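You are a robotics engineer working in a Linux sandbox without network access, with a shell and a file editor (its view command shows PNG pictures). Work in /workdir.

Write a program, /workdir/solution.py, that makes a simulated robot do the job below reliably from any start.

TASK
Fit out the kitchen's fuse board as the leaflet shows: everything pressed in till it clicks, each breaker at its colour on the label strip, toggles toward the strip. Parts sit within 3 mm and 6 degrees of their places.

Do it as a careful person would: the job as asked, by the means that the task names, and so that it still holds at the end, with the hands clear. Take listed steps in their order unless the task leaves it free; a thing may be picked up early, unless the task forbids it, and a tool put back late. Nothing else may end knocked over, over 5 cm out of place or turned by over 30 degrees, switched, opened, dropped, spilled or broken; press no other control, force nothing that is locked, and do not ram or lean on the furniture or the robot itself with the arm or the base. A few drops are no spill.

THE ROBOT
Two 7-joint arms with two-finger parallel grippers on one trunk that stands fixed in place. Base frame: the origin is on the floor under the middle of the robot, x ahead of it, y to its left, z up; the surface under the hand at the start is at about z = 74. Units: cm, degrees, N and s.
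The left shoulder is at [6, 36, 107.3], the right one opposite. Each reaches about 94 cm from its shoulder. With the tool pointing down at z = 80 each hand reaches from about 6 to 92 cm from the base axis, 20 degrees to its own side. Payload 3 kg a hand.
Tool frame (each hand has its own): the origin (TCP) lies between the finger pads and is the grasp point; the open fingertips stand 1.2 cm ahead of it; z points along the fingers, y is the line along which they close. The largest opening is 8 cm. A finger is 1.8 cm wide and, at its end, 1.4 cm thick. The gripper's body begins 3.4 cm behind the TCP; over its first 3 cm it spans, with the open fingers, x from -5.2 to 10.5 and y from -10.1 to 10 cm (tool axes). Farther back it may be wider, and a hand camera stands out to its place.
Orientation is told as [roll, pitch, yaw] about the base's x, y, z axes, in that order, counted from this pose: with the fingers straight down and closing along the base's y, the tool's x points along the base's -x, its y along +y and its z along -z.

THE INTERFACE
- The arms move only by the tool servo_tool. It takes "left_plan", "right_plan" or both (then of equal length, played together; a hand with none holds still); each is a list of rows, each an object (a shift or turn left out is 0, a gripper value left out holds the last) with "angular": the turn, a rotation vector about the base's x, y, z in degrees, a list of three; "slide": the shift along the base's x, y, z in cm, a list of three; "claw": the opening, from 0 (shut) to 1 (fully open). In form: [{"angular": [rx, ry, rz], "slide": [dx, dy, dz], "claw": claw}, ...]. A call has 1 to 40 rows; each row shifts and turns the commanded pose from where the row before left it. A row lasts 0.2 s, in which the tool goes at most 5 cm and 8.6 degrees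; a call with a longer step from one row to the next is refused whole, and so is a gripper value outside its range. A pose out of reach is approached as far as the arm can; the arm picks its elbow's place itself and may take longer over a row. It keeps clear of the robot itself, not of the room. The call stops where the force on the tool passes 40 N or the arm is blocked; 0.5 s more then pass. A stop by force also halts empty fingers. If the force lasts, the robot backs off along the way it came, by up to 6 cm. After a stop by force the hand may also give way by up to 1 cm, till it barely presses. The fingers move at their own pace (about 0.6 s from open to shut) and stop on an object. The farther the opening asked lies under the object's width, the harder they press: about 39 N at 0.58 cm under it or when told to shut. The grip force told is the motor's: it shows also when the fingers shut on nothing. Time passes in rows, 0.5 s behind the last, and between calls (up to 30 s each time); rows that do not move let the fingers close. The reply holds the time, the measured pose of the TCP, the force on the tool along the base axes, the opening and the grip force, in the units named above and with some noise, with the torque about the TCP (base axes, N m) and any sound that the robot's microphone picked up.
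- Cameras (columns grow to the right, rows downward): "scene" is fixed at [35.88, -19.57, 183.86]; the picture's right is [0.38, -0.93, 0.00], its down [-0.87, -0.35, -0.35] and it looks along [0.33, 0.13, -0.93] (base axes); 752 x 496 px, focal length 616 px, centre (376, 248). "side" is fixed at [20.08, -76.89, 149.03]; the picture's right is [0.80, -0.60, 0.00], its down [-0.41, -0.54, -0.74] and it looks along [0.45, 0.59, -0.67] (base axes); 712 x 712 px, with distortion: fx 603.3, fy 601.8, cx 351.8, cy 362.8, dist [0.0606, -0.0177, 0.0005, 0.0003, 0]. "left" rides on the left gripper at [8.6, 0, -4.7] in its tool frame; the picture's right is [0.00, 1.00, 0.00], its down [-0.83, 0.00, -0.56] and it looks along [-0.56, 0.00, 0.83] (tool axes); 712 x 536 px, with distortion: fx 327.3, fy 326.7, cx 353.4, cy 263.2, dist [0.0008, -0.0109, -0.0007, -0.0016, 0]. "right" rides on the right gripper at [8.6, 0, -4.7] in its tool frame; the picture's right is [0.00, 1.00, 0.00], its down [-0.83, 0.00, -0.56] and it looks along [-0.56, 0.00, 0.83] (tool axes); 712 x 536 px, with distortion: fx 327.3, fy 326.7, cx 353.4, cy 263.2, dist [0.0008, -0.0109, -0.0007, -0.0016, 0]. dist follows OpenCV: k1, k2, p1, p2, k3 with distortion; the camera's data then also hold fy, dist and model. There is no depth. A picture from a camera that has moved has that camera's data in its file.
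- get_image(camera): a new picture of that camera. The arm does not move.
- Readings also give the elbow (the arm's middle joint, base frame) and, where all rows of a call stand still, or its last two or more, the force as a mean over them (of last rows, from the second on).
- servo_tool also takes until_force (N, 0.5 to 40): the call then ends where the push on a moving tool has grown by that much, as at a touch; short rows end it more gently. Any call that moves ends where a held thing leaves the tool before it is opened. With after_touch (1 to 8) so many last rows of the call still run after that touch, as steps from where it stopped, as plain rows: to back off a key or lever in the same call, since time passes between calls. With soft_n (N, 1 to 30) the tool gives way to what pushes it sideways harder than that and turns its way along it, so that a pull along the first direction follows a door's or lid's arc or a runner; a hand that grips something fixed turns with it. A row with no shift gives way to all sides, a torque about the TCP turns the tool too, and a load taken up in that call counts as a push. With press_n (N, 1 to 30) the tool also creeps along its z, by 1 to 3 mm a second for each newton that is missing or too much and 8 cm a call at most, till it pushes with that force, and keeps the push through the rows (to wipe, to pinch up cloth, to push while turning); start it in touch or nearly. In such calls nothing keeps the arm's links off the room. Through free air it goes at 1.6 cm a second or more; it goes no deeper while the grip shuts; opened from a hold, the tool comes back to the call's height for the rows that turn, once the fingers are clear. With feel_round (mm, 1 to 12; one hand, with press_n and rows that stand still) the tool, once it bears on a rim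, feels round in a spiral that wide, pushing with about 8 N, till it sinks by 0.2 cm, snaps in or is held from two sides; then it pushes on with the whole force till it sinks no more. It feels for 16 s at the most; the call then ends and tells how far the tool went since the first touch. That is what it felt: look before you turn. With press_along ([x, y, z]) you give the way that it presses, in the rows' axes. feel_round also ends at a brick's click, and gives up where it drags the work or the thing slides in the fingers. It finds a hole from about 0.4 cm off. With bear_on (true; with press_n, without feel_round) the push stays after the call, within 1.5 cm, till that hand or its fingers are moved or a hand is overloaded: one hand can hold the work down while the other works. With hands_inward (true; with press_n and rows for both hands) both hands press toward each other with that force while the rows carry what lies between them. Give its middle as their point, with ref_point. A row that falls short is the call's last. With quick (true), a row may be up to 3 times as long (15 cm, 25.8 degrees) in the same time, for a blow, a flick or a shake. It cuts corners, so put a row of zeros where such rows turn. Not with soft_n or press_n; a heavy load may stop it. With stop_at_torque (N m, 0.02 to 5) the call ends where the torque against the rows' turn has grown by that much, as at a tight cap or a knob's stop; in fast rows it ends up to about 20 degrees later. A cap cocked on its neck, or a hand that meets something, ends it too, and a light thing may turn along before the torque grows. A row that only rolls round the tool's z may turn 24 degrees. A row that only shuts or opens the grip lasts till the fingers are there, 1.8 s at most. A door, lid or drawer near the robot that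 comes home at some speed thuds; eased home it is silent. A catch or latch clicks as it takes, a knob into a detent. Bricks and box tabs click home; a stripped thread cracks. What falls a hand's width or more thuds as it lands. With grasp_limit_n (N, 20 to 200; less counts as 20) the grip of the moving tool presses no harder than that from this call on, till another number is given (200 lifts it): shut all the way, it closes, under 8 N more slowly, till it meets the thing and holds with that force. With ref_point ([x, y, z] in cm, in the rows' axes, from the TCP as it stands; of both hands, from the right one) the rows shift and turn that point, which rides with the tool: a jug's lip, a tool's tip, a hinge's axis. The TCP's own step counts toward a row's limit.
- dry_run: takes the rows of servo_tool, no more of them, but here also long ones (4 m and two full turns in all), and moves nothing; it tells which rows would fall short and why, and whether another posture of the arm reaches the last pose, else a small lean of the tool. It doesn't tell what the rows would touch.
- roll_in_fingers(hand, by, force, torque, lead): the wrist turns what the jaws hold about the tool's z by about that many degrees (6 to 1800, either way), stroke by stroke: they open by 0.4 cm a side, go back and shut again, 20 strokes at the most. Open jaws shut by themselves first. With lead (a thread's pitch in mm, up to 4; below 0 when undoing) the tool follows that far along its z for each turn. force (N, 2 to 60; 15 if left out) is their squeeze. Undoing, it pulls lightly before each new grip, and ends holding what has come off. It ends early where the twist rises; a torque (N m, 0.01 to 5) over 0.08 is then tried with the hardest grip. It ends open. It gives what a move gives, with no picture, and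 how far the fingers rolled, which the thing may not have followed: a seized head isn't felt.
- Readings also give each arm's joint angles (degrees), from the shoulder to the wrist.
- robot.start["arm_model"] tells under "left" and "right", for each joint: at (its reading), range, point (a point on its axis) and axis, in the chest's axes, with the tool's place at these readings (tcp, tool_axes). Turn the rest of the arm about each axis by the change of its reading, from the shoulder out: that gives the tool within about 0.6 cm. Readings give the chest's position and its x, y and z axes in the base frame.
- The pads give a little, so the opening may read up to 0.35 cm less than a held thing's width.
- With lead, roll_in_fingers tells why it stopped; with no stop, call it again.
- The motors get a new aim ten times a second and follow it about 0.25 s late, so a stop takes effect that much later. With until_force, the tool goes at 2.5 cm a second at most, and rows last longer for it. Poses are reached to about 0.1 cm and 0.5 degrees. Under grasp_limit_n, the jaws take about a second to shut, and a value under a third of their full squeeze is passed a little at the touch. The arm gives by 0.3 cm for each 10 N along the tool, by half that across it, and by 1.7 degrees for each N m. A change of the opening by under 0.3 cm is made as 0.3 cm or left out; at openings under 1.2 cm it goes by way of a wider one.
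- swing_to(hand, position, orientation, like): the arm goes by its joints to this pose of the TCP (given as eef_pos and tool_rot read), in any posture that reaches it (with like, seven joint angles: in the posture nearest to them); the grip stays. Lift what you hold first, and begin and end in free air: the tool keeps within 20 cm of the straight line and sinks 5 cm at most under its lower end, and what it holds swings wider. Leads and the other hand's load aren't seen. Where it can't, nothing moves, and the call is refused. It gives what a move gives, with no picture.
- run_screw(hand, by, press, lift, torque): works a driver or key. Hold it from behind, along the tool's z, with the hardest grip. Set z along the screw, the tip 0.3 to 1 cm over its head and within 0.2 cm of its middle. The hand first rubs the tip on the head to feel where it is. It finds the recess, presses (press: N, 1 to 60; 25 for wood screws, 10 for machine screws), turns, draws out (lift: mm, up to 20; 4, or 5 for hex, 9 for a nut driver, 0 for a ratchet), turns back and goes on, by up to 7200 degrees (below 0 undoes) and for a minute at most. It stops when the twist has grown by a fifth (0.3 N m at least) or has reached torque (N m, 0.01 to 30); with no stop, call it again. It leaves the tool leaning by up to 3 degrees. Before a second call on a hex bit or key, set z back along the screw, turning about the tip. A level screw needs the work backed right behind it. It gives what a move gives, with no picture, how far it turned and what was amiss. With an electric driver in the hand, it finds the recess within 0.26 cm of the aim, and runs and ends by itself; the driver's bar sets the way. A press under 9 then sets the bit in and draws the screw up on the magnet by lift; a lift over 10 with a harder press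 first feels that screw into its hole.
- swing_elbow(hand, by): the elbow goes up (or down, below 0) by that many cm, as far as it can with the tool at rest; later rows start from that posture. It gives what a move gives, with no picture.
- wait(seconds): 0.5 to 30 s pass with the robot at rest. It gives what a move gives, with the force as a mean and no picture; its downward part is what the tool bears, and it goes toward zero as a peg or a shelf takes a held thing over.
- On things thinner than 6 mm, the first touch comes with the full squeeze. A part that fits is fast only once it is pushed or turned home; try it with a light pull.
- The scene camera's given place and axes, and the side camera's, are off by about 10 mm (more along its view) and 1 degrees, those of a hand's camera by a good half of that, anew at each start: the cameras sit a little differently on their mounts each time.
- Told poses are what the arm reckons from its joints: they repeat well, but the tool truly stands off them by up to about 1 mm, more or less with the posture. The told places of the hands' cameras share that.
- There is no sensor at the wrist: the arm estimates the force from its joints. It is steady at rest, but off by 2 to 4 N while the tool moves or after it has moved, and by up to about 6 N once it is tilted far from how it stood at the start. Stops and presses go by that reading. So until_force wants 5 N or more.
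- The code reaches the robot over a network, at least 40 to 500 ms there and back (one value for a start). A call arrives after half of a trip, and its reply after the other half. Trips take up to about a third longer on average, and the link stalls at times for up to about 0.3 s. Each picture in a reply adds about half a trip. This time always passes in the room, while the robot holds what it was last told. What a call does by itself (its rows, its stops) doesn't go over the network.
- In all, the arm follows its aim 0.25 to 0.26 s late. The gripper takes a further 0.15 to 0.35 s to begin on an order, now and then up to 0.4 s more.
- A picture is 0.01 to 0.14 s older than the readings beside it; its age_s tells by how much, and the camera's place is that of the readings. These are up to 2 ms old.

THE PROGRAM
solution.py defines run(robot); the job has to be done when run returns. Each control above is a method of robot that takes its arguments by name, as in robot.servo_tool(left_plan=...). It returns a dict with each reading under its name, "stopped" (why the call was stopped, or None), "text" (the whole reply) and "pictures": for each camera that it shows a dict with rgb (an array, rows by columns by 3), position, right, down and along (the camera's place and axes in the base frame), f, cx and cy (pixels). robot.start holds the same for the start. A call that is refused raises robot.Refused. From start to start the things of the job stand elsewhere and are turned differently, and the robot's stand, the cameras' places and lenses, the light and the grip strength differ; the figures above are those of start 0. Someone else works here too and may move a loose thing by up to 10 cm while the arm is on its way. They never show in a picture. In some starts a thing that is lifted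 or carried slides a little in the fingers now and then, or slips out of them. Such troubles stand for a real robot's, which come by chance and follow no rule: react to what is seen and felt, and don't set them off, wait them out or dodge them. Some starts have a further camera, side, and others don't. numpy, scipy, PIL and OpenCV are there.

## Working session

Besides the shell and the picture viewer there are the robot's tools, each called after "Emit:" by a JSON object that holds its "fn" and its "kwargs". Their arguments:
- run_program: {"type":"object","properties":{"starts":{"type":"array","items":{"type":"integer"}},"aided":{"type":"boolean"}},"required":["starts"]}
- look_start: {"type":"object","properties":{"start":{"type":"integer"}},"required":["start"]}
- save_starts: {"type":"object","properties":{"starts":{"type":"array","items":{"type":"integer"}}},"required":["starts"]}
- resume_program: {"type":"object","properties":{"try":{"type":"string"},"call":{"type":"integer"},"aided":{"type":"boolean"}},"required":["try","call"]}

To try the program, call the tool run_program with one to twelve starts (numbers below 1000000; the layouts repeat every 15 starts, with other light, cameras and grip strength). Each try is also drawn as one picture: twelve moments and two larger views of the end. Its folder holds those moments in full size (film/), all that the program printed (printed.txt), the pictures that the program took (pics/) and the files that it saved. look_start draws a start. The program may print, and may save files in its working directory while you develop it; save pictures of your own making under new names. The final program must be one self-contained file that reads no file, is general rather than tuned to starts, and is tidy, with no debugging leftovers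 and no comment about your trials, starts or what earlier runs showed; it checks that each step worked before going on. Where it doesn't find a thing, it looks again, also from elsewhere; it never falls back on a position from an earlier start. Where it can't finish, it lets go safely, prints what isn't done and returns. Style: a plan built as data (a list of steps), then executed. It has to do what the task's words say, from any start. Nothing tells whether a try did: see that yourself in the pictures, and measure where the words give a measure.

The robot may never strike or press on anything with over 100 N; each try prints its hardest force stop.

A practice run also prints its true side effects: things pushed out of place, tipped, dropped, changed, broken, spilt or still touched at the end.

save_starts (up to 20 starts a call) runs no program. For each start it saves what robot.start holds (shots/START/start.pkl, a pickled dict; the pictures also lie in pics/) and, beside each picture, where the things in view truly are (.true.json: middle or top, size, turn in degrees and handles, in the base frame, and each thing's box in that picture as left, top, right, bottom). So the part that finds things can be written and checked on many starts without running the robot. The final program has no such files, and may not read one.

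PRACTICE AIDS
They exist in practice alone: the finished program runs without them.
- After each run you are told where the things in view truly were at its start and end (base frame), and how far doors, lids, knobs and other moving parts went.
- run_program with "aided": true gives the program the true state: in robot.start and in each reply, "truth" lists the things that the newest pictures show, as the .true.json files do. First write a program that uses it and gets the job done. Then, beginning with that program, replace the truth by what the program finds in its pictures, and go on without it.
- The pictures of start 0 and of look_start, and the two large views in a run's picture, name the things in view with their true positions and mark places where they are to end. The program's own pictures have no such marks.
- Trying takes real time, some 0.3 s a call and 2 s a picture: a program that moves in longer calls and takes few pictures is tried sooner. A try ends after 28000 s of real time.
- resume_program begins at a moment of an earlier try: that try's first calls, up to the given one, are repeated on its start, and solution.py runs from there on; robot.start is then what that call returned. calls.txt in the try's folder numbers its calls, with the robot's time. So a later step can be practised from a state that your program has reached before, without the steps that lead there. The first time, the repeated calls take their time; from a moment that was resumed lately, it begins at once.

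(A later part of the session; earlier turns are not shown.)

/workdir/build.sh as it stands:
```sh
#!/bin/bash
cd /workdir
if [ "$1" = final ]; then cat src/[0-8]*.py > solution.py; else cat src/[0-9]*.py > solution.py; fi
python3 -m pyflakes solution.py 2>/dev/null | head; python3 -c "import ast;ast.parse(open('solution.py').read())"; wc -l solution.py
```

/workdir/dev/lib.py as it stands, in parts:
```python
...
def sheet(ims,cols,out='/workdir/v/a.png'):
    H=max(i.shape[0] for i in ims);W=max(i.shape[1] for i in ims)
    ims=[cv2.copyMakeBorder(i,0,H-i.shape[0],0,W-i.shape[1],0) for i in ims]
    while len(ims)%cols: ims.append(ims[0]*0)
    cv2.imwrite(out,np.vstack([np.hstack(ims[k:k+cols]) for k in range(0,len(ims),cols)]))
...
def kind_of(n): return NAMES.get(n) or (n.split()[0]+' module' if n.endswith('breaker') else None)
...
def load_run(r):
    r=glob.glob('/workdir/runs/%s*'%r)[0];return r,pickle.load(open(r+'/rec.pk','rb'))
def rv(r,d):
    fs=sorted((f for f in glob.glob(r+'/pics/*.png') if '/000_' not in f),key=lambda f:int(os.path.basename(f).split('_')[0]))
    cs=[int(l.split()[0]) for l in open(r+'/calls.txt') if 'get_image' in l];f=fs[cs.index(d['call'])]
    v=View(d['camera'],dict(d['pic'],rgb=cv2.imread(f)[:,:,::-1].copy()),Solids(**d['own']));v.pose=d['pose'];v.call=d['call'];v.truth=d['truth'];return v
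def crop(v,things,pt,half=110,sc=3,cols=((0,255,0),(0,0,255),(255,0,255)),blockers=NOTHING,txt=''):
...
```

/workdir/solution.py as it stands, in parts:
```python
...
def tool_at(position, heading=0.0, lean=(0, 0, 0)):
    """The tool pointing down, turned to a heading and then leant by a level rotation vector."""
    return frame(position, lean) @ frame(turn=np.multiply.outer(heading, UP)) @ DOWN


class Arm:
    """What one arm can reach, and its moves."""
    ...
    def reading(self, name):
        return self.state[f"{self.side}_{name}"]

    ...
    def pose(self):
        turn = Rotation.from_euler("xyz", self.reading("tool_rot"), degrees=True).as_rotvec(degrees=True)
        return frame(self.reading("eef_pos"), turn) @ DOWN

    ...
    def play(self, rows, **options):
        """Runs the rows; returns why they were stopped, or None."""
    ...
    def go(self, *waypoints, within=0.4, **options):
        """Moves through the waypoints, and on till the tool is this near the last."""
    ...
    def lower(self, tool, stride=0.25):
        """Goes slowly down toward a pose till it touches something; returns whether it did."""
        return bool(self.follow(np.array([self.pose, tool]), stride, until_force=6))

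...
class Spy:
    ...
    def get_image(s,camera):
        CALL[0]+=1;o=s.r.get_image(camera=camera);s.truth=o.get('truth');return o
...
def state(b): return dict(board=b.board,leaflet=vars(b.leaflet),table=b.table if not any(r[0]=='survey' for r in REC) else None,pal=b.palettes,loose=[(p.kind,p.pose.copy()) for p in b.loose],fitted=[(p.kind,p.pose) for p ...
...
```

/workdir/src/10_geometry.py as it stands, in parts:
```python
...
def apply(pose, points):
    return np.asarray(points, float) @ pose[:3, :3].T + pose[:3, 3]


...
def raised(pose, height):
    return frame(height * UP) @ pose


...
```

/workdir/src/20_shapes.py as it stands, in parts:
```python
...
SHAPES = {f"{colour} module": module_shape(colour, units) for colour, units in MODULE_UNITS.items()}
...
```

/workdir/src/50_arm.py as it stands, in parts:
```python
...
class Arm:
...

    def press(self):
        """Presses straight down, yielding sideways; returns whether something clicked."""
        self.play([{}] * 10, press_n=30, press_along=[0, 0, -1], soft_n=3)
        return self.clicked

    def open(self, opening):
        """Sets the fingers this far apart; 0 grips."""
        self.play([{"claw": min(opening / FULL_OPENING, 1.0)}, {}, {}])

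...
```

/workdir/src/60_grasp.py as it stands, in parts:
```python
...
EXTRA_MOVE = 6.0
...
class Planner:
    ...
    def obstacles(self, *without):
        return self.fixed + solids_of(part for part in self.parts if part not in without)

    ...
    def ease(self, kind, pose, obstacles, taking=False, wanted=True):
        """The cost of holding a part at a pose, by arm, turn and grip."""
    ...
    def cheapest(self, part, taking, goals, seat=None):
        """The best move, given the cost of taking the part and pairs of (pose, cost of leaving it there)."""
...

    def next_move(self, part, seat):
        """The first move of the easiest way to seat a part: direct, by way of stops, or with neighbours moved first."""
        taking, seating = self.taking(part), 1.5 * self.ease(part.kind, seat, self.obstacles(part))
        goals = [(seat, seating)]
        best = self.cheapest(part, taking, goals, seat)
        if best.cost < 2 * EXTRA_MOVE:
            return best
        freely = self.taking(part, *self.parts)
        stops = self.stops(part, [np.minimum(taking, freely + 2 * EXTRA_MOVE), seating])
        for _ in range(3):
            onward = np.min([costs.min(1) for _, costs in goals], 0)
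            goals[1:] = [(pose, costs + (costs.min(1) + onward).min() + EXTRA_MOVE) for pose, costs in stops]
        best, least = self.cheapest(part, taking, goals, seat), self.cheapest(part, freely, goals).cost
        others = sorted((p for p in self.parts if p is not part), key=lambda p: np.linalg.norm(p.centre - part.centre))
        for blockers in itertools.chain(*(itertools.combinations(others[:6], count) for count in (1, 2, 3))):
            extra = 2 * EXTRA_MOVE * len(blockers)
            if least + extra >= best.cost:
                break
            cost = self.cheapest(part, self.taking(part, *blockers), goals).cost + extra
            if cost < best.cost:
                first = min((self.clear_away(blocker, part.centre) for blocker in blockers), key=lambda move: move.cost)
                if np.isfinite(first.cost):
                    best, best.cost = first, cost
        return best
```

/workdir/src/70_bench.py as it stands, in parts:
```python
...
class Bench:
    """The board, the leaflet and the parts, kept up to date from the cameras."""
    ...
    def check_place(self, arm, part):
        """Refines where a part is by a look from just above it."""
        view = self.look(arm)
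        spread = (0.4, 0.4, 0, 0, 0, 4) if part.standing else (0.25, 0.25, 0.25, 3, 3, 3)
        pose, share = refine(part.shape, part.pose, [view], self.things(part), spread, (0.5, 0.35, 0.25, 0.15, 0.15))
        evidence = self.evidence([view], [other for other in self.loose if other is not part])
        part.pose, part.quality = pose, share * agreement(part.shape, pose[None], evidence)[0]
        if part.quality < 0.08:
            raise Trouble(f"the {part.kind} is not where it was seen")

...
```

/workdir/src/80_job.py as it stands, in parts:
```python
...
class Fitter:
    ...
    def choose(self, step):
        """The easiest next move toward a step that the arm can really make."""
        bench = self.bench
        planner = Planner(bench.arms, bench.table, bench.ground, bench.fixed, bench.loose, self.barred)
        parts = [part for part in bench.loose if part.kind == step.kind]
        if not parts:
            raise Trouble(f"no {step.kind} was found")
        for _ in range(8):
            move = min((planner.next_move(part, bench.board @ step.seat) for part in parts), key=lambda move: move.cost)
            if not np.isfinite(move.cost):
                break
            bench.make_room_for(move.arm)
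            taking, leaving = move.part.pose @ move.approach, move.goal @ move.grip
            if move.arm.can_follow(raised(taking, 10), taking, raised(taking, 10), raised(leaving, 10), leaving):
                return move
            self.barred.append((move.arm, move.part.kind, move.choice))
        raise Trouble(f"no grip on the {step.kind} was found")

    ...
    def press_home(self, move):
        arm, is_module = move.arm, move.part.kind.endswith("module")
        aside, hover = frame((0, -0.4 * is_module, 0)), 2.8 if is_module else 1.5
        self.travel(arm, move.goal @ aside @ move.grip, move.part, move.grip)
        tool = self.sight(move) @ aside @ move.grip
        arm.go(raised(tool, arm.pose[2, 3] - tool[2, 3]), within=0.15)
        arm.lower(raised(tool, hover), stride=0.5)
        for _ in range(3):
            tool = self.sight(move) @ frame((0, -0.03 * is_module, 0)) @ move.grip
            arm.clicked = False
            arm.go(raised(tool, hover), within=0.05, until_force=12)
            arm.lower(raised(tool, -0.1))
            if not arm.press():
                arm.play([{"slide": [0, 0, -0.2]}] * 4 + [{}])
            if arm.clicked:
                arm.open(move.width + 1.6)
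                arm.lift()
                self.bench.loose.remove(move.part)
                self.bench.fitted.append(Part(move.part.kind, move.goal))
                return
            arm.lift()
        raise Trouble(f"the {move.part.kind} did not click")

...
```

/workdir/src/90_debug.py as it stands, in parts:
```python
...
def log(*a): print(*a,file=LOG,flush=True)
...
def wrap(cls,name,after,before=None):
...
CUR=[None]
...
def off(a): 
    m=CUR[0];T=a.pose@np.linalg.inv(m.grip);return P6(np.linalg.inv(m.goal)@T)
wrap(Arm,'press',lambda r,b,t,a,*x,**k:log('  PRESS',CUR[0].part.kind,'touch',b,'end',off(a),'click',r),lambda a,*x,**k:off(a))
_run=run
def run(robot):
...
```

View /workdir/v/a.png

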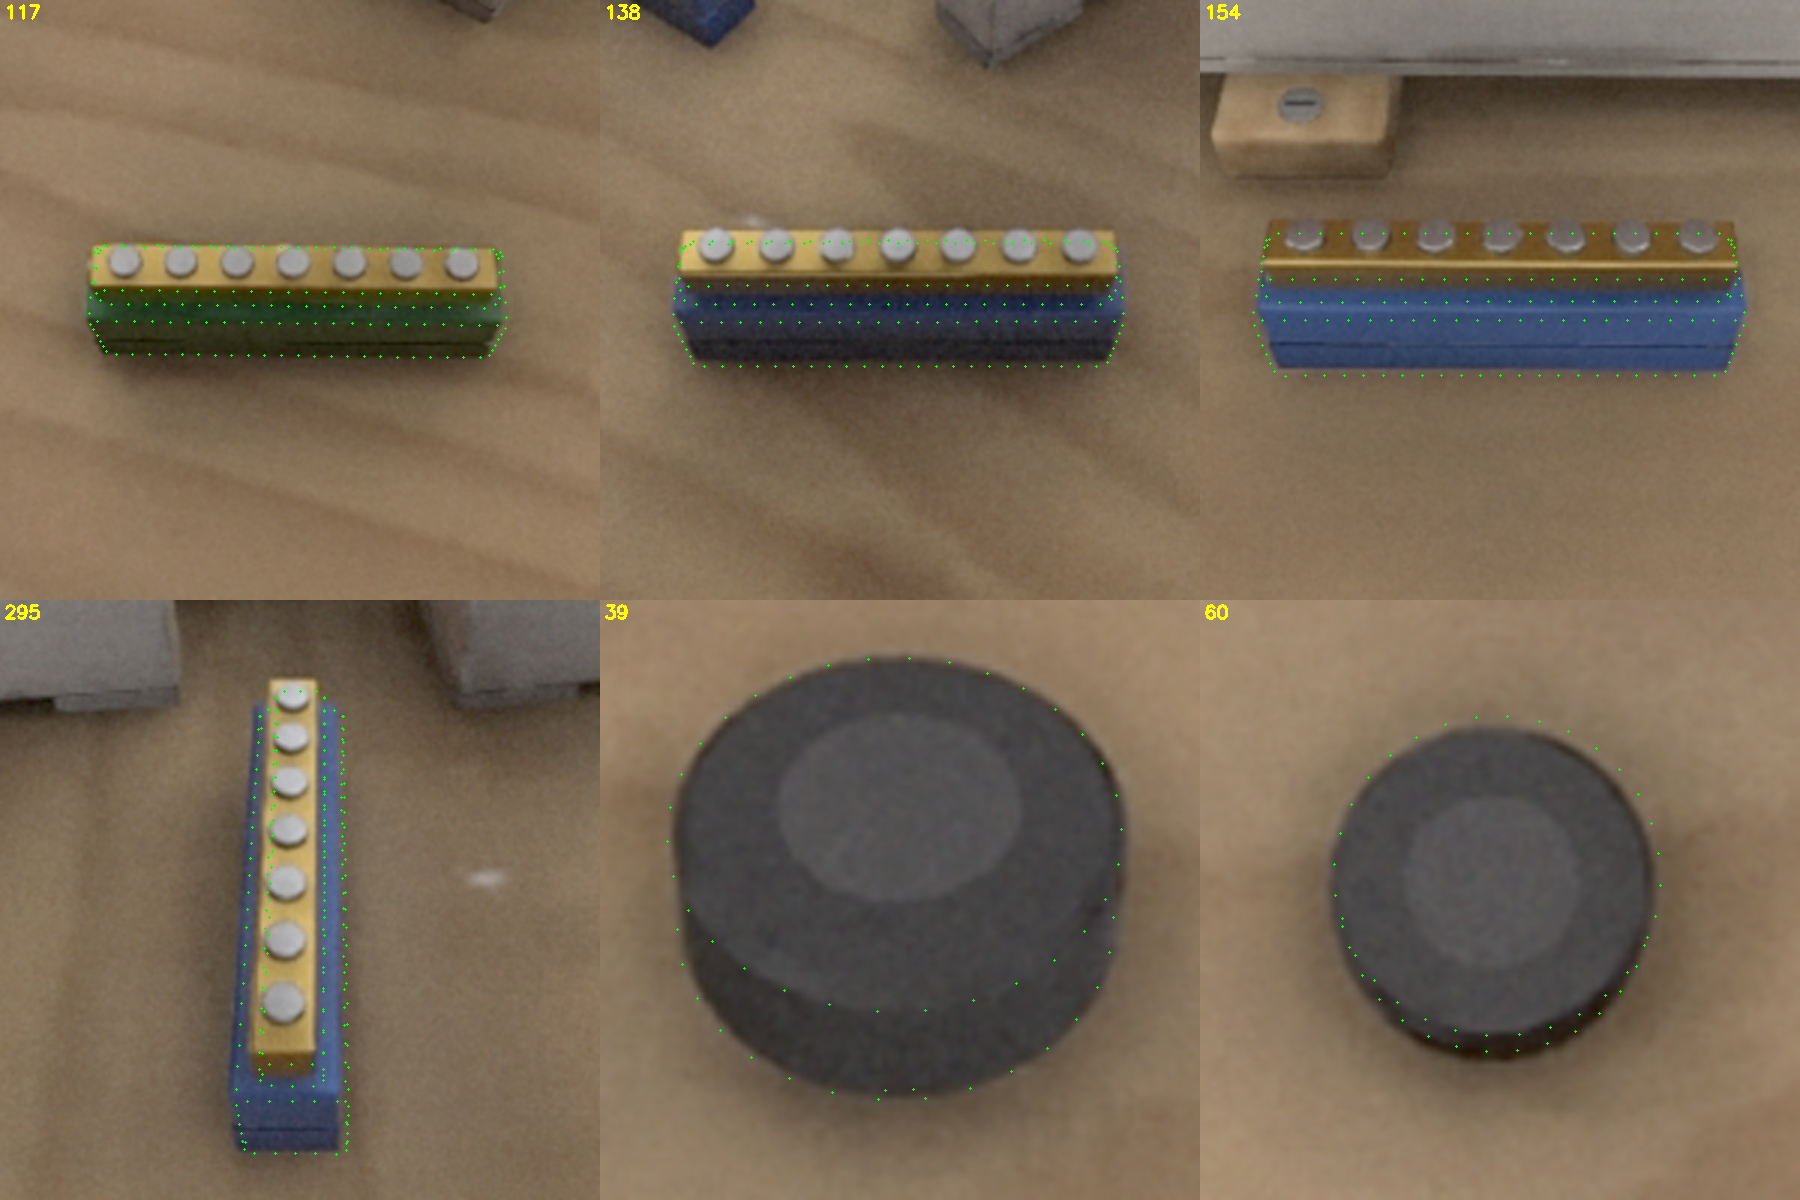

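```bash
cd /workdir; grep -n -A32 'MOVE c151' runs/012_start31/log.txt | cut -c1-200; sed -n 160,172p runs/012_start31/calls.txt | cut -c1-200
```

```text
150:MOVE c151 for blue bar middle rib: right blue bar [59.49 -6.03 75.17] w7.0/8.0 tilt0 head-0 st53.7 -> SEAT tilt0 head-0 st66.9 cost 0.1 t6.7
151-    c152 r n3  [39.98, -63.1, 103.28] [0.1, 0.3, -0.1] F [0.3, -1.0, -1.6] op 8.0 0.0 t 343.8 ['stops so far: 1, the hardest at 40 N']
152-    c153 r n21  [59.52, -6.1, 83.66] [0.0, 0.0, 0.2] F [-1.0, -1.7, -0.9] op 8.0 0.1 t 348.9 ['stops so far: 1, the hardest at 40 N']
153-  place [ 0.19 -0.01  0.  ]/[0.  0.  0.5] q0.59
154-    c155 r n2  [59.72, -6.02, 83.69] [0.0, 0.0, 0.2] F [-0.9, -0.8, -1.3] op 8.0 0.0 t 350.5 ['stops so far: 1, the hardest at 40 N']
155-    c156 r n18 until=6  [59.72, -6.07, 75.54] [0.0, 0.0, 0.7] F [-1.2, 0.2, 0.1] op 8.0 0.2 t 354.8 ['stops so far: 1, the hardest at 40 N']
156-    c157 r n2 until=8  [59.67, -5.95, 75.55] [0.0, 0.0, 0.7] F [-0.5, -0.3, -0.4] op 8.0 0.0 t 356.0 ['stops so far: 1, the hardest at 40 N']
157-    c158 r n3  [59.67, -5.96, 75.54] [0.0, 0.0, 0.7] F [-0.4, -0.4, -0.3] op 6.93 42.4 t 358.2 ['stops so far: 1, the hardest at 40 N']
158-    c159 r n11  [78.58, -17.09, 84.37] [-0.1, 0.0, -0.1] F [-0.6, -1.5, -1.0] op 6.93 42.2 t 361.2 ['stops so far: 1, the hardest at 40 N']
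159-  hold [-0.48 -0.01  0.3 ]/[ 0.2  2.1 -0.3] shares [0.84 0.41 0.56 0.4  0.39]
160-  seat [ 0.01 -0.01  0.02] [-0.   -0.01 -0.02] share 0.97
161-    c161 r n2  [79.0, -17.0, 84.41] [-0.2, -2.2, -0.1] F [-0.3, 0.8, -0.7] op 6.93 42.4 t 362.9 ['stops so far: 1, the hardest at 40 N']
162-    c162 r n14 until=6  [79.02, -16.98, 78.23] [-0.2, -2.1, 0.4] F [-0.4, -1.0, -0.1] op 6.93 41.7 t 366.4 ['stops so far: 1, the hardest at 40 N']
163-  hold [-0.02 -0.04  0.02]/[ 0.  -0.2 -0.1] shares [0.86 0.7  0.5  0.52 0.47]
164-  seat [ 0.07  0.   -0.05] [ 0.02  0.06 -0.1 ] share 0.86
165-    c164 r n2 until=12  [79.11, -16.94, 78.16] [-0.3, -1.7, 0.1] F [-0.7, 0.0, -0.6] op 6.93 42.2 t 368.0 ['stops so far: 1, the hardest at 40 N']
166-    c165 r n8 until=6  [79.17, -16.96, 77.75] [-0.3, -1.7, 0.1] F [-1.1, -0.9, -0.9] op 6.93 42.4 t 369.8 ['stops so far: 1, the hardest at 40 N', 'stopped in row 5 (right hand): the force on the 
167-    c166 r n10 press=30  [79.37, -16.89, 77.65] [0.0, -2.1, 0.4] F [-1.7, 1.1, 28.5] op 6.94 42.8 t 372.5 ['stops so far: 1, the hardest at 40 N']
168-  PRESS blue bar touch [0.12 0.02 1.  ]/[-0.1  0.2 -0.2] end [0.33 0.09 0.9 ]/[ 0.2 -0.2  0.1] click False
169-    c167 r n5  [79.51, -16.87, 77.51] [0.0, -1.9, 0.3] F [-1.2, 0.4, 2.7] op 6.95 42.0 t 374.2 ['stops so far: 2, the hardest at 42 N', 'stopped in row 5 (right hand): the force on the tool passed
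170-    c168 r n2  [79.53, -16.86, 82.0] [0.0, -1.9, 0.3] F [-1.1, -0.3, -2.0] op 6.94 41.9 t 375.4 ['stops so far: 2, the hardest at 42 N']
171-  hold [ 0.14  0.01 -0.12]/[-0.2 11.9  0.1] shares [0.62 0.24 0.42 0.42 0.41]
172-  seat [ 0.02 -0.02  0.03] [ 0.02 -0.02  0.  ] share 0.98
173-    c170 r n3 until=12  [78.65, -17.03, 78.36] [-0.1, -13.9, 0.1] F [1.1, 0.3, -0.8] op 6.94 42.3 t 378.2 ['stops so far: 2, the hardest at 42 N']
174-    c171 r n2 until=12  [78.64, -17.05, 78.48] [-0.2, -13.9, 0.1] F [1.1, 0.4, -1.3] op 6.94 42.5 t 379.4 ['stops so far: 2, the hardest at 42 N']
175-    c172 r n2 until=12  [78.65, -17.05, 78.45] [-0.4, -13.4, 0.6] F [0.3, -0.8, -1.3] op 6.94 42.4 t 380.5 ['stops so far: 2, the hardest at 42 N']
176-    c173 r n8 until=6  [78.6, -16.93, 77.54] [0.3, -13.6, 0.5] F [0.8, -1.5, -1.0] op 6.94 41.6 t 382.6 ['stops so far: 2, the hardest at 42 N', 'stopped in row 6 (right hand): the force on the to
177-    c174 r n10 press=30  [78.6, -16.98, 77.14] [0.1, -13.7, 0.4] F [-1.3, -0.8, 3.3] op 6.97 41.9 t 384.2 ['stops so far: 3, the hardest at 42 N', 'stopped in row 5 (right hand): the force on the 
178-  PRESS blue bar touch [-0.03  0.07  0.64]/[0.4 0.2 0.4] end [-0.03  0.01  0.24]/[0.2 0.1 0.2] click False
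179-    c175 r n5  [78.6, -17.0, 76.93] [0.2, -13.8, 0.3] F [-5.4, -3.5, 12.5] op 6.97 41.8 t 386.0 ['stops so far: 3, the hardest at 42 N']
180-    c176 r n2  [78.6, -17.01, 80.53] [0.2, -13.9, 0.4] F [-0.5, -1.5, -1.8] op 6.97 41.8 t 387.2 ['stops so far: 3, the hardest at 42 N']
181-  hold [-0.48 -0.01  0.16]/[-0.4  4.1 -0.2] shares [0.73 0.44 0.44 0.25 0.5 ]
182-  seat [ 0.06 -0.02  0.03] [ 0.04 -0.02 -0.01] share 0.88
160 361.5 s get_image
161 362.9 s servo_tool
162 366.4 s servo_tool
163 366.6 s get_image
164 368.0 s servo_tool
165 369.8 s servo_tool
166 372.5 s servo_tool
167 374.2 s servo_tool
168 375.4 s servo_tool
169 375.6 s get_image
170 378.2 s servo_tool
171 379.4 s servo_tool
172 380.5 s servo_tool
```

```bash
cd /workdir; cat src/1*.py src/2*.py src/5*.py > dev/head.py; cat dev/head.py > solution.py; cat >> solution.py <<'E'

def run(robot):
    import time
    np.set_printoptions(precision=2,suppress=True)
    a=Arm.__new__(Arm);a.robot=robot;a.side='right';a.state=robot.start;a.shoulder=np.array([6,-36,107.3]);a.outward=-1;a.clicked=False
    def show(tag): print(tag,a.reading('eef_pos'),a.reading('tool_rot'),a.reading('ft_force'),a.state['t'],a.clicked)
    z0=74+1.55+1.55
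    def at(dx,dy,h): return tool_at((78.77+dx,-17+dy,z0+h))
    a.play([{"slide":[0,0,1]},{}])
    for dx,dy in ((0,0),(.1,0),(.2,0),(.3,0),(-.1,0),(-.2,0),(-.3,0),(0,.15),(0,.3),(0,.6),(0,-.15),(0,-.3)):
        a.go(at(dx,dy,1.3),within=.05)
        a.lower(at(dx,dy,-.1),0.2);p=a.pose[:3,3]-at(0,0,0)[:3,3];print(dx,dy,p,a.reading('ft_force'),a.clicked)
        a.play([{"slide":[0,0,1.5]},{}])
        if a.clicked: break
    a.go(at(.4,0,1.3),within=.05);a.lower(at(.4,0,-.1),0.2);show('touch')
    a.play([{}]*10,press_n=25,press_along=[0,0,-1],feel_round=5);show('feel');print(a.state['text'][-500:])
    robot.get_image(camera='right')
E
```

```text
(no output)
```

Emit:
{"fn": "resume_program", "kwargs": {"try": "012_start31", "call": 165, "aided": true}}

```text
start 31: the program ran to its end; ended at 462 s after 63 calls; force stops 1, the hardest at 40 N; side effects: fuses bar3 is still touched; picture: runs/013_start31/film.png
truly, at the start (base frame, cm): cable grommet middle [81.8, 25.2, 74.8], turned -105.0 degrees; cable grommet middle [72.0, -64.5, 74.8], turned -126.0 degrees; cable grommet middle [89.7, -56.6, 74.8], turned -74.0 degrees; green earth bar middle [88.7, -43.0, 75.2], turned -73.0 degrees; blue neutral bar middle [79.3, 8.6, 75.2], turned -98.0 degrees; blue neutral bar middle [84.1, 18.2, 75.2], turned -62.0 degrees; red main switch middle [71.5, 2.3, 77.6], turned -90.0 degrees; black trip switch middle [64.0, 8.3, 77.6], turned -85.0 degrees; purple breaker middle [63.9, -44.8, 77.6], turned -85.0 degrees; blue breaker middle [63.9, 18.3, 77.6], turned -67.0 degrees; orange breaker middle [74.6, -47.4, 77.6], turned -85.0 degrees; green breaker middle [74.4, 18.1, 77.6], turned -116.0 degrees; white blank middle [70.2,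 31.9, 77.3], turned -80.0 degrees; black trip switch middle [76.9, -41.7, 77.6], turned -107.0 degrees; purple breaker middle [63.0, 13.0, 77.6], turned -90.0 degrees; purple breaker middle [64.6, -53.3, 77.6], turned -88.0 degrees
truly, at the end (base frame, cm): cable grommet middle [83.2, -27.0, 75.7], turned -40.0 degrees; cable grommet middle [83.2, -7.0, 75.7], turned -129.0 degrees; cable grommet middle [83.2, -17.0, 75.7], turned -55.0 degrees; green earth bar middle [78.6, -7.0, 76.8], turned -90.0 degrees; blue neutral bar middle [79.3, 8.6, 75.2], turned -98.0 degrees; blue neutral bar middle [79.7, -17.0, 76.8], turned -90.0 degrees; red main switch middle [71.5, 2.3, 77.6], turned -90.0 degrees; black trip switch middle [64.0, 8.3, 77.6], turned -85.0 degrees; purple breaker middle [63.9, -44.8, 77.6], turned -85.0 degrees; blue breaker middle [63.9, 18.3, 77.6], turned -67.0 degrees; orange breaker middle [74.6, -47.4, 77.6], turned -85.0 degrees; green breaker middle [74.4, 18.1, 77.6], turned -116.0 degrees; white blank middle [70.2, 31.9, 77.3], turned -80.0 degrees; black trip switch middle [76.9, -41.7, 77.6], turned -107.0 degrees; purple breaker middle [63.0, 13.0, 77.6], turned -90.0 degrees; purple breaker middle [64.6, -53.3, 77.6], turned -88.0 degrees
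0 0 [-0.02 -0.02  0.06] [-0.1, -1.4, -0.1] False
0.1 0 [ 0.   -0.01  0.49] [-0.5, -1.2, -0.2] False
0.2 0 [ 0.21 -0.01  0.65] [-1.2, -1.1, 0.2] False
0.3 0 [0.37 0.03 0.65] [-1.7, -1.9, 0.0] False
-0.1 0 [0.   0.   0.07] [-0.5, -1.6, 2.6] False
-0.2 0 [-0.06  0.01  0.52] [2.9, -0.1, -0.5] False
-0.3 0 [-0.23 -0.03  0.64] [-1.7, 0.6, 1.5] False
0 0.15 [0.01 0.1  0.59] [0.4, -1.2, -0.2] False
0 0.3 [0.03 0.3  0.63] [-2.1, -1.1, -0.8] False
0 0.6 [0.03 0.7  0.65] [-0.9, 0.2, 1.2] False
0 -0.15 [ 0.05 -0.2   0.63] [0.1, 0.2, -0.4] False
0 -0.3 [ 0.03 -0.27  0.63] [-1.3, -0.4, -1.1] False
touch [79.18, -17.05, 77.72] [-0.2, 0.3, 0.0] [-0.8, -1.8, 0.3] 453.4 False
feel [79.84, -17.07, 76.97] [-0.1, -0.2, 0.1] [0.8, -1.6, -1.4] 461.6 False
ght_joint angles: [-2.1, 66.6, 26.5, 63.4, -29.7, 56.0, 26.7]
right_elbow: [38.03, -33.51, 113.09]
right joints allow a turn about the tool's z of: [100.0, -240.0]
the right tool went since the first touch: [0.64, -0.05, -0.76]
chest position: [-0.01, -0.01, 107.3]
chest axes: [[1.0, 0.0, 0.0], [0.0, 1.0, 0.0001], [0.0, -0.0001, 1.0]]
stops so far: 1, the hardest at 40 N
stopped in row 10 (right hand): it sank and bears again, or is held from two sides; the commanded pose is now the measured one
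```

```bash
cd /workdir; cat dev/head.py > solution.py; cat >> solution.py <<'E'

def run(robot):
    import time
    np.set_printoptions(precision=2,suppress=True)
    a=Arm.__new__(Arm);a.robot=robot;a.side='right';a.state=robot.start;a.shoulder=np.array([6,-36,107.3]);a.outward=-1;a.clicked=False
    z0=74+1.55+1.55
    def at(dx,dy,h): return tool_at((78.77+dx,-17+dy,z0+h))
    def rel(): return a.pose[:3,3]-at(0,0,0)[:3,3]
    a.play([{"slide":[0,0,1]},{}])
    for dx,dy,w in ((.2,0,3),(-.25,0,3),(.3,0,3),(0,.2,3),(.2,.2,3),(-.2,-.2,3),(.3,0,2),(-.35,0,3),(.4,0,3),(.3,-.15,4),(-.3,.15,4)):
        a.go(at(dx,dy,1.3),within=.05)
        a.lower(at(dx,dy,-.1),0.2);p=rel();t=a.state['t']
        s=a.play([{}]*3,press_n=6,press_along=[0,0,-1],feel_round=w)
        print(dx,dy,w,p,'->',rel(),a.reading('ft_force'),a.clicked,'%.1f s'%(a.state['t']-t),(s or '')[:70])
        a.play([{"slide":[0,0,1.5]},{}])
        if a.clicked: break
    robot.get_image(camera='right')
E
```

```text
(no output)
```

Emit:
{"fn": "resume_program", "kwargs": {"try": "012_start31", "call": 165}}

```text
start 31: the program ran to its end; ended at 498 s after 57 calls; force stops 0; side effects: fuses bar3 is still touched; picture: runs/014_start31/film.png
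truly, at the start (base frame, cm): cable grommet middle [81.8, 25.2, 74.8], turned -105.0 degrees; cable grommet middle [72.0, -64.5, 74.8], turned -126.0 degrees; cable grommet middle [89.7, -56.6, 74.8], turned -74.0 degrees; green earth bar middle [88.7, -43.0, 75.2], turned -73.0 degrees; blue neutral bar middle [79.3, 8.6, 75.2], turned -98.0 degrees; blue neutral bar middle [84.1, 18.2, 75.2], turned -62.0 degrees; red main switch middle [71.5, 2.3, 77.6], turned -90.0 degrees; black trip switch middle [64.0, 8.3, 77.6], turned -85.0 degrees; purple breaker middle [63.9, -44.8, 77.6], turned -85.0 degrees; blue breaker middle [63.9, 18.3, 77.6], turned -67.0 degrees; orange breaker middle [74.6, -47.4, 77.6], turned -85.0 degrees; green breaker middle [74.4, 18.1, 77.6], turned -116.0 degrees; white blank middle [70.2, 31.9, 77.3], turned -80.0 degrees; black trip switch middle [76.9, -41.7, 77.6], turned -107.0 degrees; purple breaker middle [63.0, 13.0, 77.6], turned -90.0 degrees; purple breaker middle [64.6, -53.3, 77.6], turned -88.0 degrees
truly, at the end (base frame, cm): cable grommet middle [83.2, -27.0, 75.7], turned -40.0 degrees; cable grommet middle [83.2, -7.0, 75.7], turned -129.0 degrees; green earth bar middle [78.6, -7.0, 76.8], turned -90.0 degrees; blue neutral bar middle [79.3, 8.6, 75.2], turned -98.0 degrees; blue neutral bar middle [78.6, -17.0, 78.4], turned -90.0 degrees; red main switch middle [71.5, 2.3, 77.6], turned -90.0 degrees; black trip switch middle [64.0, 8.3, 77.6], turned -85.0 degrees; purple breaker middle [63.9, -44.8, 77.6], turned -85.0 degrees; blue breaker middle [63.9, 18.3, 77.6], turned -67.0 degrees; orange breaker middle [74.6, -47.4, 77.6], turned -85.0 degrees; green breaker middle [74.4, 18.1, 77.6], turned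 -116.0 degrees; white blank middle [70.2, 31.9, 77.3], turned -80.0 degrees; black trip switch middle [76.9, -41.7, 77.6], turned -107.0 degrees; purple breaker middle [63.0, 13.0, 77.6], turned -90.0 degrees; purple breaker middle [64.6, -53.3, 77.6], turned -88.0 degrees; orange breaker middle [84.9, 2.0, 77.6], turned -93.0 degrees
0.2 0 3 [0.23 0.03 0.64] -> [0.02 0.01 0.06] [-2.3, -2.4, -0.4] False 4.5 s stopped in row 3 (right hand): it sank and bears again, or is held fro
-0.25 0 3 [-0.24  0.03  0.64] -> [-0.06  0.02  0.08] [-1.4, -2.6, -0.3] False 3.3 s stopped in row 3 (right hand): it sank and bears again, or is held fro
0.3 0 3 [0.38 0.   0.65] -> [-0.01  0.03  0.06] [-0.9, -1.9, 0.9] False 6.3 s stopped in row 3 (right hand): it sank and bears again, or is held fro
0 0.2 3 [0.05 0.3  0.63] -> [-0.04 -0.03  0.08] [0.4, -0.3, -0.9] False 5.7 s stopped in row 3 (right hand): it sank and bears again, or is held fro
0.2 0.2 3 [0.28 0.14 0.61] -> [-0.07  0.02  0.05] [-0.8, 0.1, -0.1] False 6.1 s stopped in row 3 (right hand): it sank and bears again, or is held fro
-0.2 -0.2 3 [-0.13 -0.19  0.61] -> [-0.09 -0.07  0.06] [1.5, 1.4, -1.1] False 6.9 s stopped in row 3 (right hand): it sank and bears again, or is held fro
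0.3 0 2 [0.35 0.08 0.61] -> [-0.03  0.04  0.06] [-0.6, -1.8, -0.2] False 6.9 s stopped in row 3 (right hand): it sank and bears again, or is held fro
-0.35 0 3 [-0.38 -0.02  0.62] -> [-0.06  0.    0.04] [0.2, -0.9, -1.0] False 5.1 s stopped in row 3 (right hand): it sank and bears again, or is held fro
0.4 0 3 [0.46 0.   0.6 ] -> [ 0.92 -0.22 -0.1 ] [-2.4, -1.3, 0.7] False 8.4 s stopped in row 3 (right hand): it sank and bears again, or is held fro
0.3 -0.15 4 [ 0.29 -0.14  0.61] -> [-0.02  0.03  0.02] [-1.8, -1.5, 0.8] False 6.5 s stopped in row 3 (right hand): it sank and bears again, or is held fro
-0.3 0.15 4 [-0.3   0.17  0.62] -> [-0.03 -0.04  0.02] [-1.8, -2.3, 0.5] False 5.3 s stopped in row 3 (right hand): it sank and bears again, or is held fro
```

```bash
cd /workdir/dev; cat > t_a.py <<'E'
from lib import *
r,R=load_run('012')
ims=[]
H=[i for i,x in enumerate(R) if x[0]=='hold'];print([(i,R[i][2][:3]) for i in H[:20]])
for i in (19,26,28,46,2,7):
    x=R[i];v=rv(r,x[1]);sh=SHAPES[x[2]];P=x[3]@np.linalg.inv(x[4]);tt=[t for t in v.truth if kind_of(t['name'])==x[2]]
    t=min(tt,key=lambda t:np.linalg.norm(np.array(t['centre'][:2])-P[:2,3]));print(t,apply(P,sh.centre))
    ims.append(crop(v,[],apply(P,sh.centre),half=150,sc=2))
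sheet(ims,3)
E
python3 t_a.py
```

```text
[(2, 'gro'), (4, 'gro'), (7, 'gro'), (9, 'gro'), (12, 'gro'), (14, 'gro'), (16, 'gro'), (19, 'gre'), (21, 'gre'), (24, 'blu'), (26, 'blu'), (28, 'blu'), (30, 'blu'), (32, 'blu'), (36, 'blu'), (38, 'blu'), (40, 'blu'), (42, 'blu'), (46, 'blu'), (48, 'blu')]
{'name': 'green earth bar', 'centre': [78.6, -7.0, 84.7], 'size': [7.0, 1.4, 2.5], 'yaw': -90.0, 'tilt': 0, 'foot_top_z': [83.5, 86.0]} [78.591 -6.981 84.593]
{'name': 'blue neutral bar', 'centre': [78.4, -17.1, 84.1], 'size': [7.0, 1.4, 2.5], 'yaw': -90.0, 'tilt': 0, 'foot_top_z': [82.8, 85.3]} [ 78.58  -17.091  84.035]
{'name': 'blue neutral bar', 'centre': [78.9, -17.0, 77.9], 'size': [7.0, 1.4, 2.5], 'yaw': -90.0, 'tilt': 2, 'foot_top_z': [76.6, 79.2]} [ 78.585 -16.997  78.176]
{'name': 'blue neutral bar', 'centre': [59.4, -17.9, 84.8], 'size': [7.0, 1.4, 2.5], 'yaw': -90.0, 'tilt': 0, 'foot_top_z': [83.5, 86.1]} [ 59.521 -18.019  84.711]
{'name': 'cable grommet', 'centre': [83.3, -6.9, 84.3], 'size': [3.0, 3.0, 1.7], 'yaw': -130.0, 'tilt': 0, 'foot_top_z': [83.5, 85.2]} [83.271 -6.895 84.32 ]
{'name': 'cable grommet', 'centre': [83.1, -17.0, 84.4], 'size': [3.0, 3.0, 1.7], 'yaw': -55.0, 'tilt': 0, 'foot_top_z': [83.6, 85.3]} [ 83.165 -17.06   84.306]
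```

View /workdir/v/a.png

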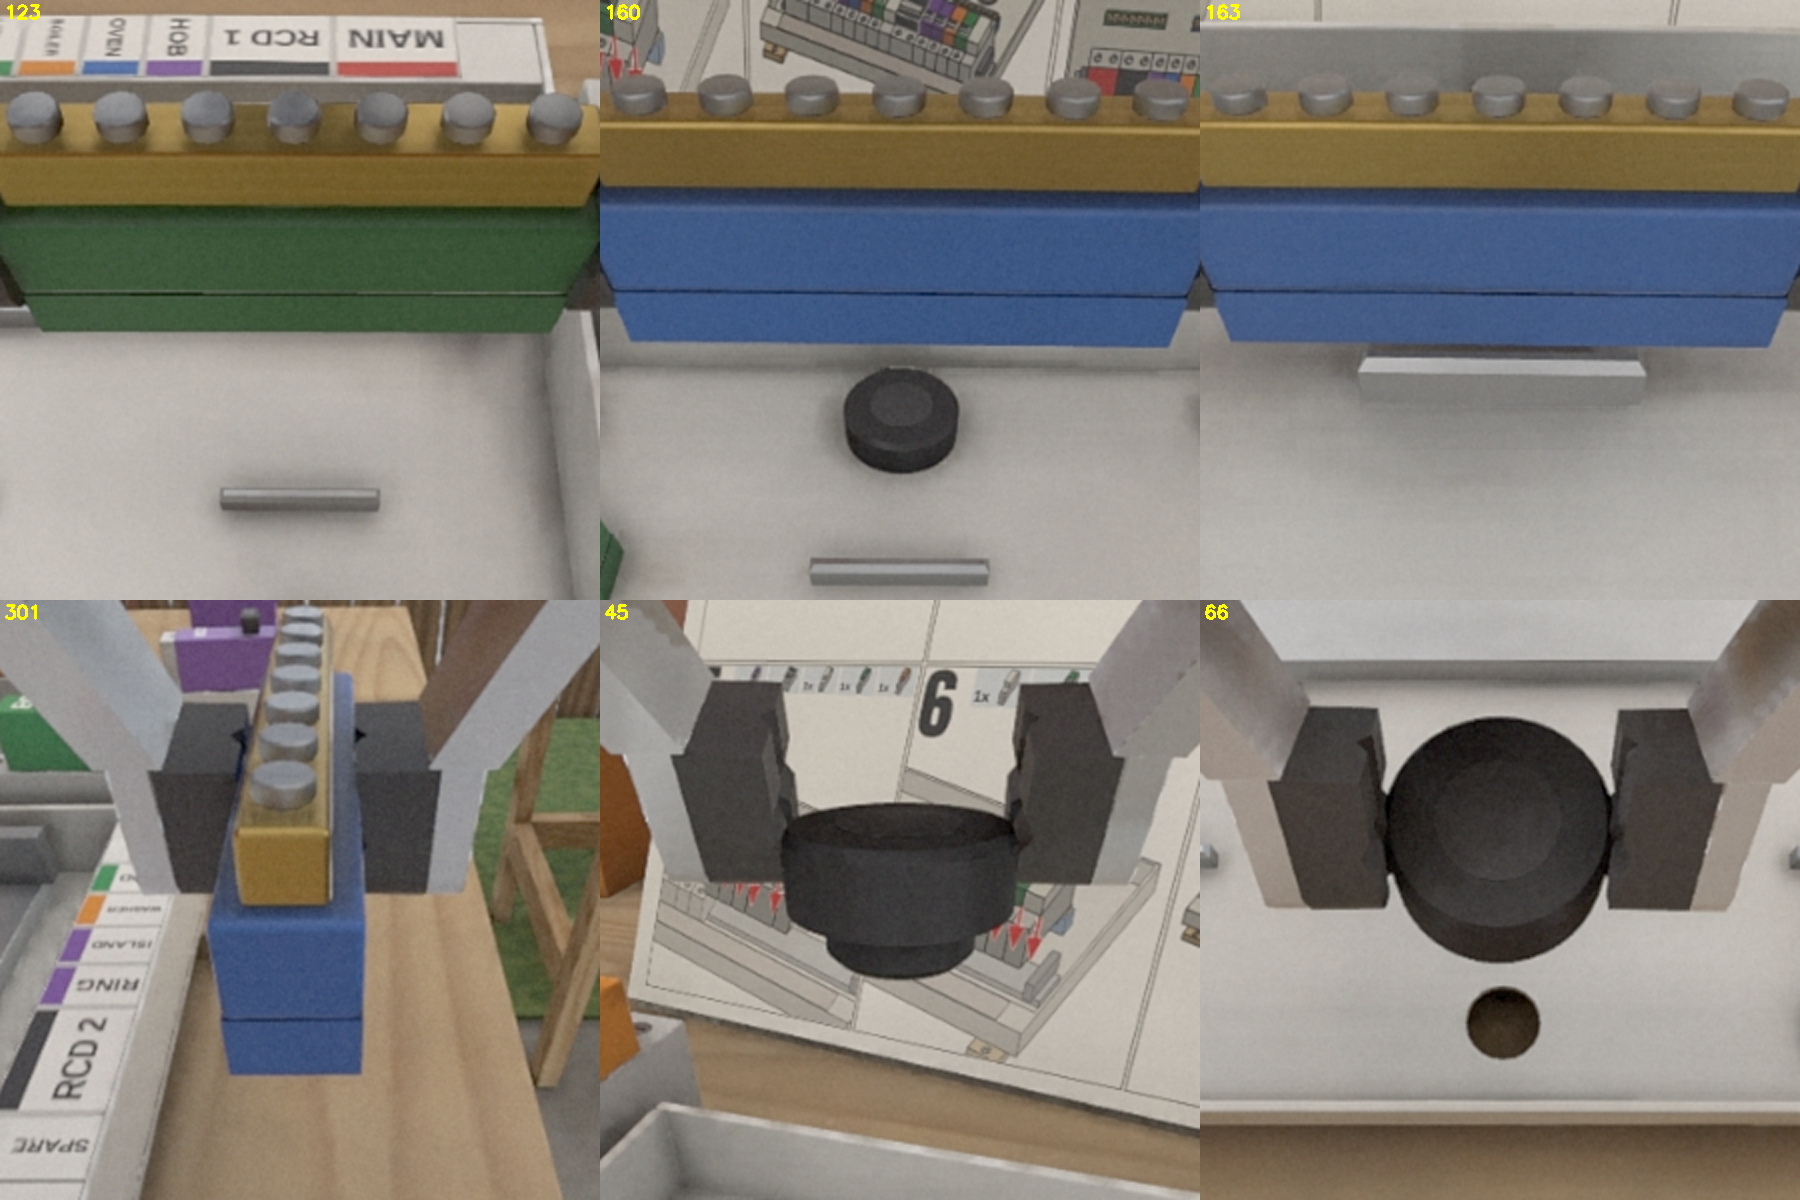

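```bash
cd /workdir; python3 - <<'E'
import re
def sub(f,a,b):
    s=open(f).read();assert s.count(a)==1,(f,a,s.count(a));open(f,'w').write(s.replace(a,b))
sub('src/60_grasp.py','''    def next_move(self, part, seat):
        """The first move of the easiest way to seat a part: direct, by way of stops, or with neighbours moved first."""
        taking, seating = self.taking(part), 1.5 * self.ease(part.kind, seat, self.obstacles(part))
        goals = [(seat, seating)]
        best = self.cheapest(part, taking, goals, seat)
        if best.cost < 2 * EXTRA_MOVE:
            return best
        freely = self.taking(part, *self.parts)
''','''    def next_move(self, kind, seat):
        """The first move of the easiest way to bring any part of this kind to a seat."""
        ways = [(part, self.taking(part), 1.5 * self.ease(kind, seat, self.obstacles(part)))
                for part in self.parts if part.kind == kind]
        moves = [self.cheapest(part, taking, [(seat, seating)], seat) for part, taking, seating in ways]
        for way in sorted(ways, key=lambda way: way[1].min()):
            if min(move.cost for move in moves) < 2 * EXTRA_MOVE:
                break
            moves.append(self.detour(*way, seat))
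        return min(moves, key=lambda move: move.cost)

    def detour(self, part, taking, seating, seat):
        """The first move of the easiest way to a seat by stops on the table, or with neighbours moved first."""
        goals, freely = [(seat, seating)], self.taking(part, *self.parts)
''')
sub('src/80_job.py','''        parts = [part for part in bench.loose if part.kind == step.kind]
        if not parts:
''','''        if all(part.kind != step.kind for part in bench.loose):
''')
sub('src/80_job.py','''min((planner.next_move(part, bench.board @ step.seat) for part in parts), key=lambda move: move.cost)''','''planner.next_move(step.kind, bench.board @ step.seat)''')
sub('src/80_job.py','''            arm.lower(raised(tool, -0.1))
            if not arm.press():
                arm.play([{"slide": [0, 0, -0.2]}] * 4 + [{}])
''','''            arm.lower(raised(tool, -0.1))
            if arm.pose[2, 3] - tool[2, 3] > 0.4:
                arm.feel()
            miss = arm.pose[:3, 3] - tool[:3, 3]
            if miss[2] < 0.45 and np.hypot(*miss[:2]) < 0.6 and not arm.press():
                arm.play([{"slide": [0, 0, -0.2]}] * 4 + [{}])
''')
sub('src/50_arm.py','''    def press(self):''','''    def feel(self):
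        """Feels round, bearing lightly on a rim, till the held part sinks."""
        self.play([{}] * 3, press_n=8, press_along=[0, 0, -1], feel_round=3)

    def press(self):''')
sub('src/90_debug.py','''_run=run''','''wrap(Arm,'feel',lambda r,b,t,a,*x,**k:log('  FEEL',CUR[0].part.kind,'touch',b,'end',off(a)),lambda a,*x,**k:off(a))
_ch=Bench.check_hold
def ch2(s,arm,view,part,grip):
    try: r=_ch(s,arm,view,part,grip)
    except Trouble: return grip
    d=grip@np.linalg.inv(r)
    return r if np.linalg.norm(d[:3,3])>.9 else grip
Bench.check_hold=ch2
_run=run''')
sub('src/70_bench.py','part.quality < 0.08','part.quality < 0.03')
E
./build.sh
```

```text
1452 solution.py
```

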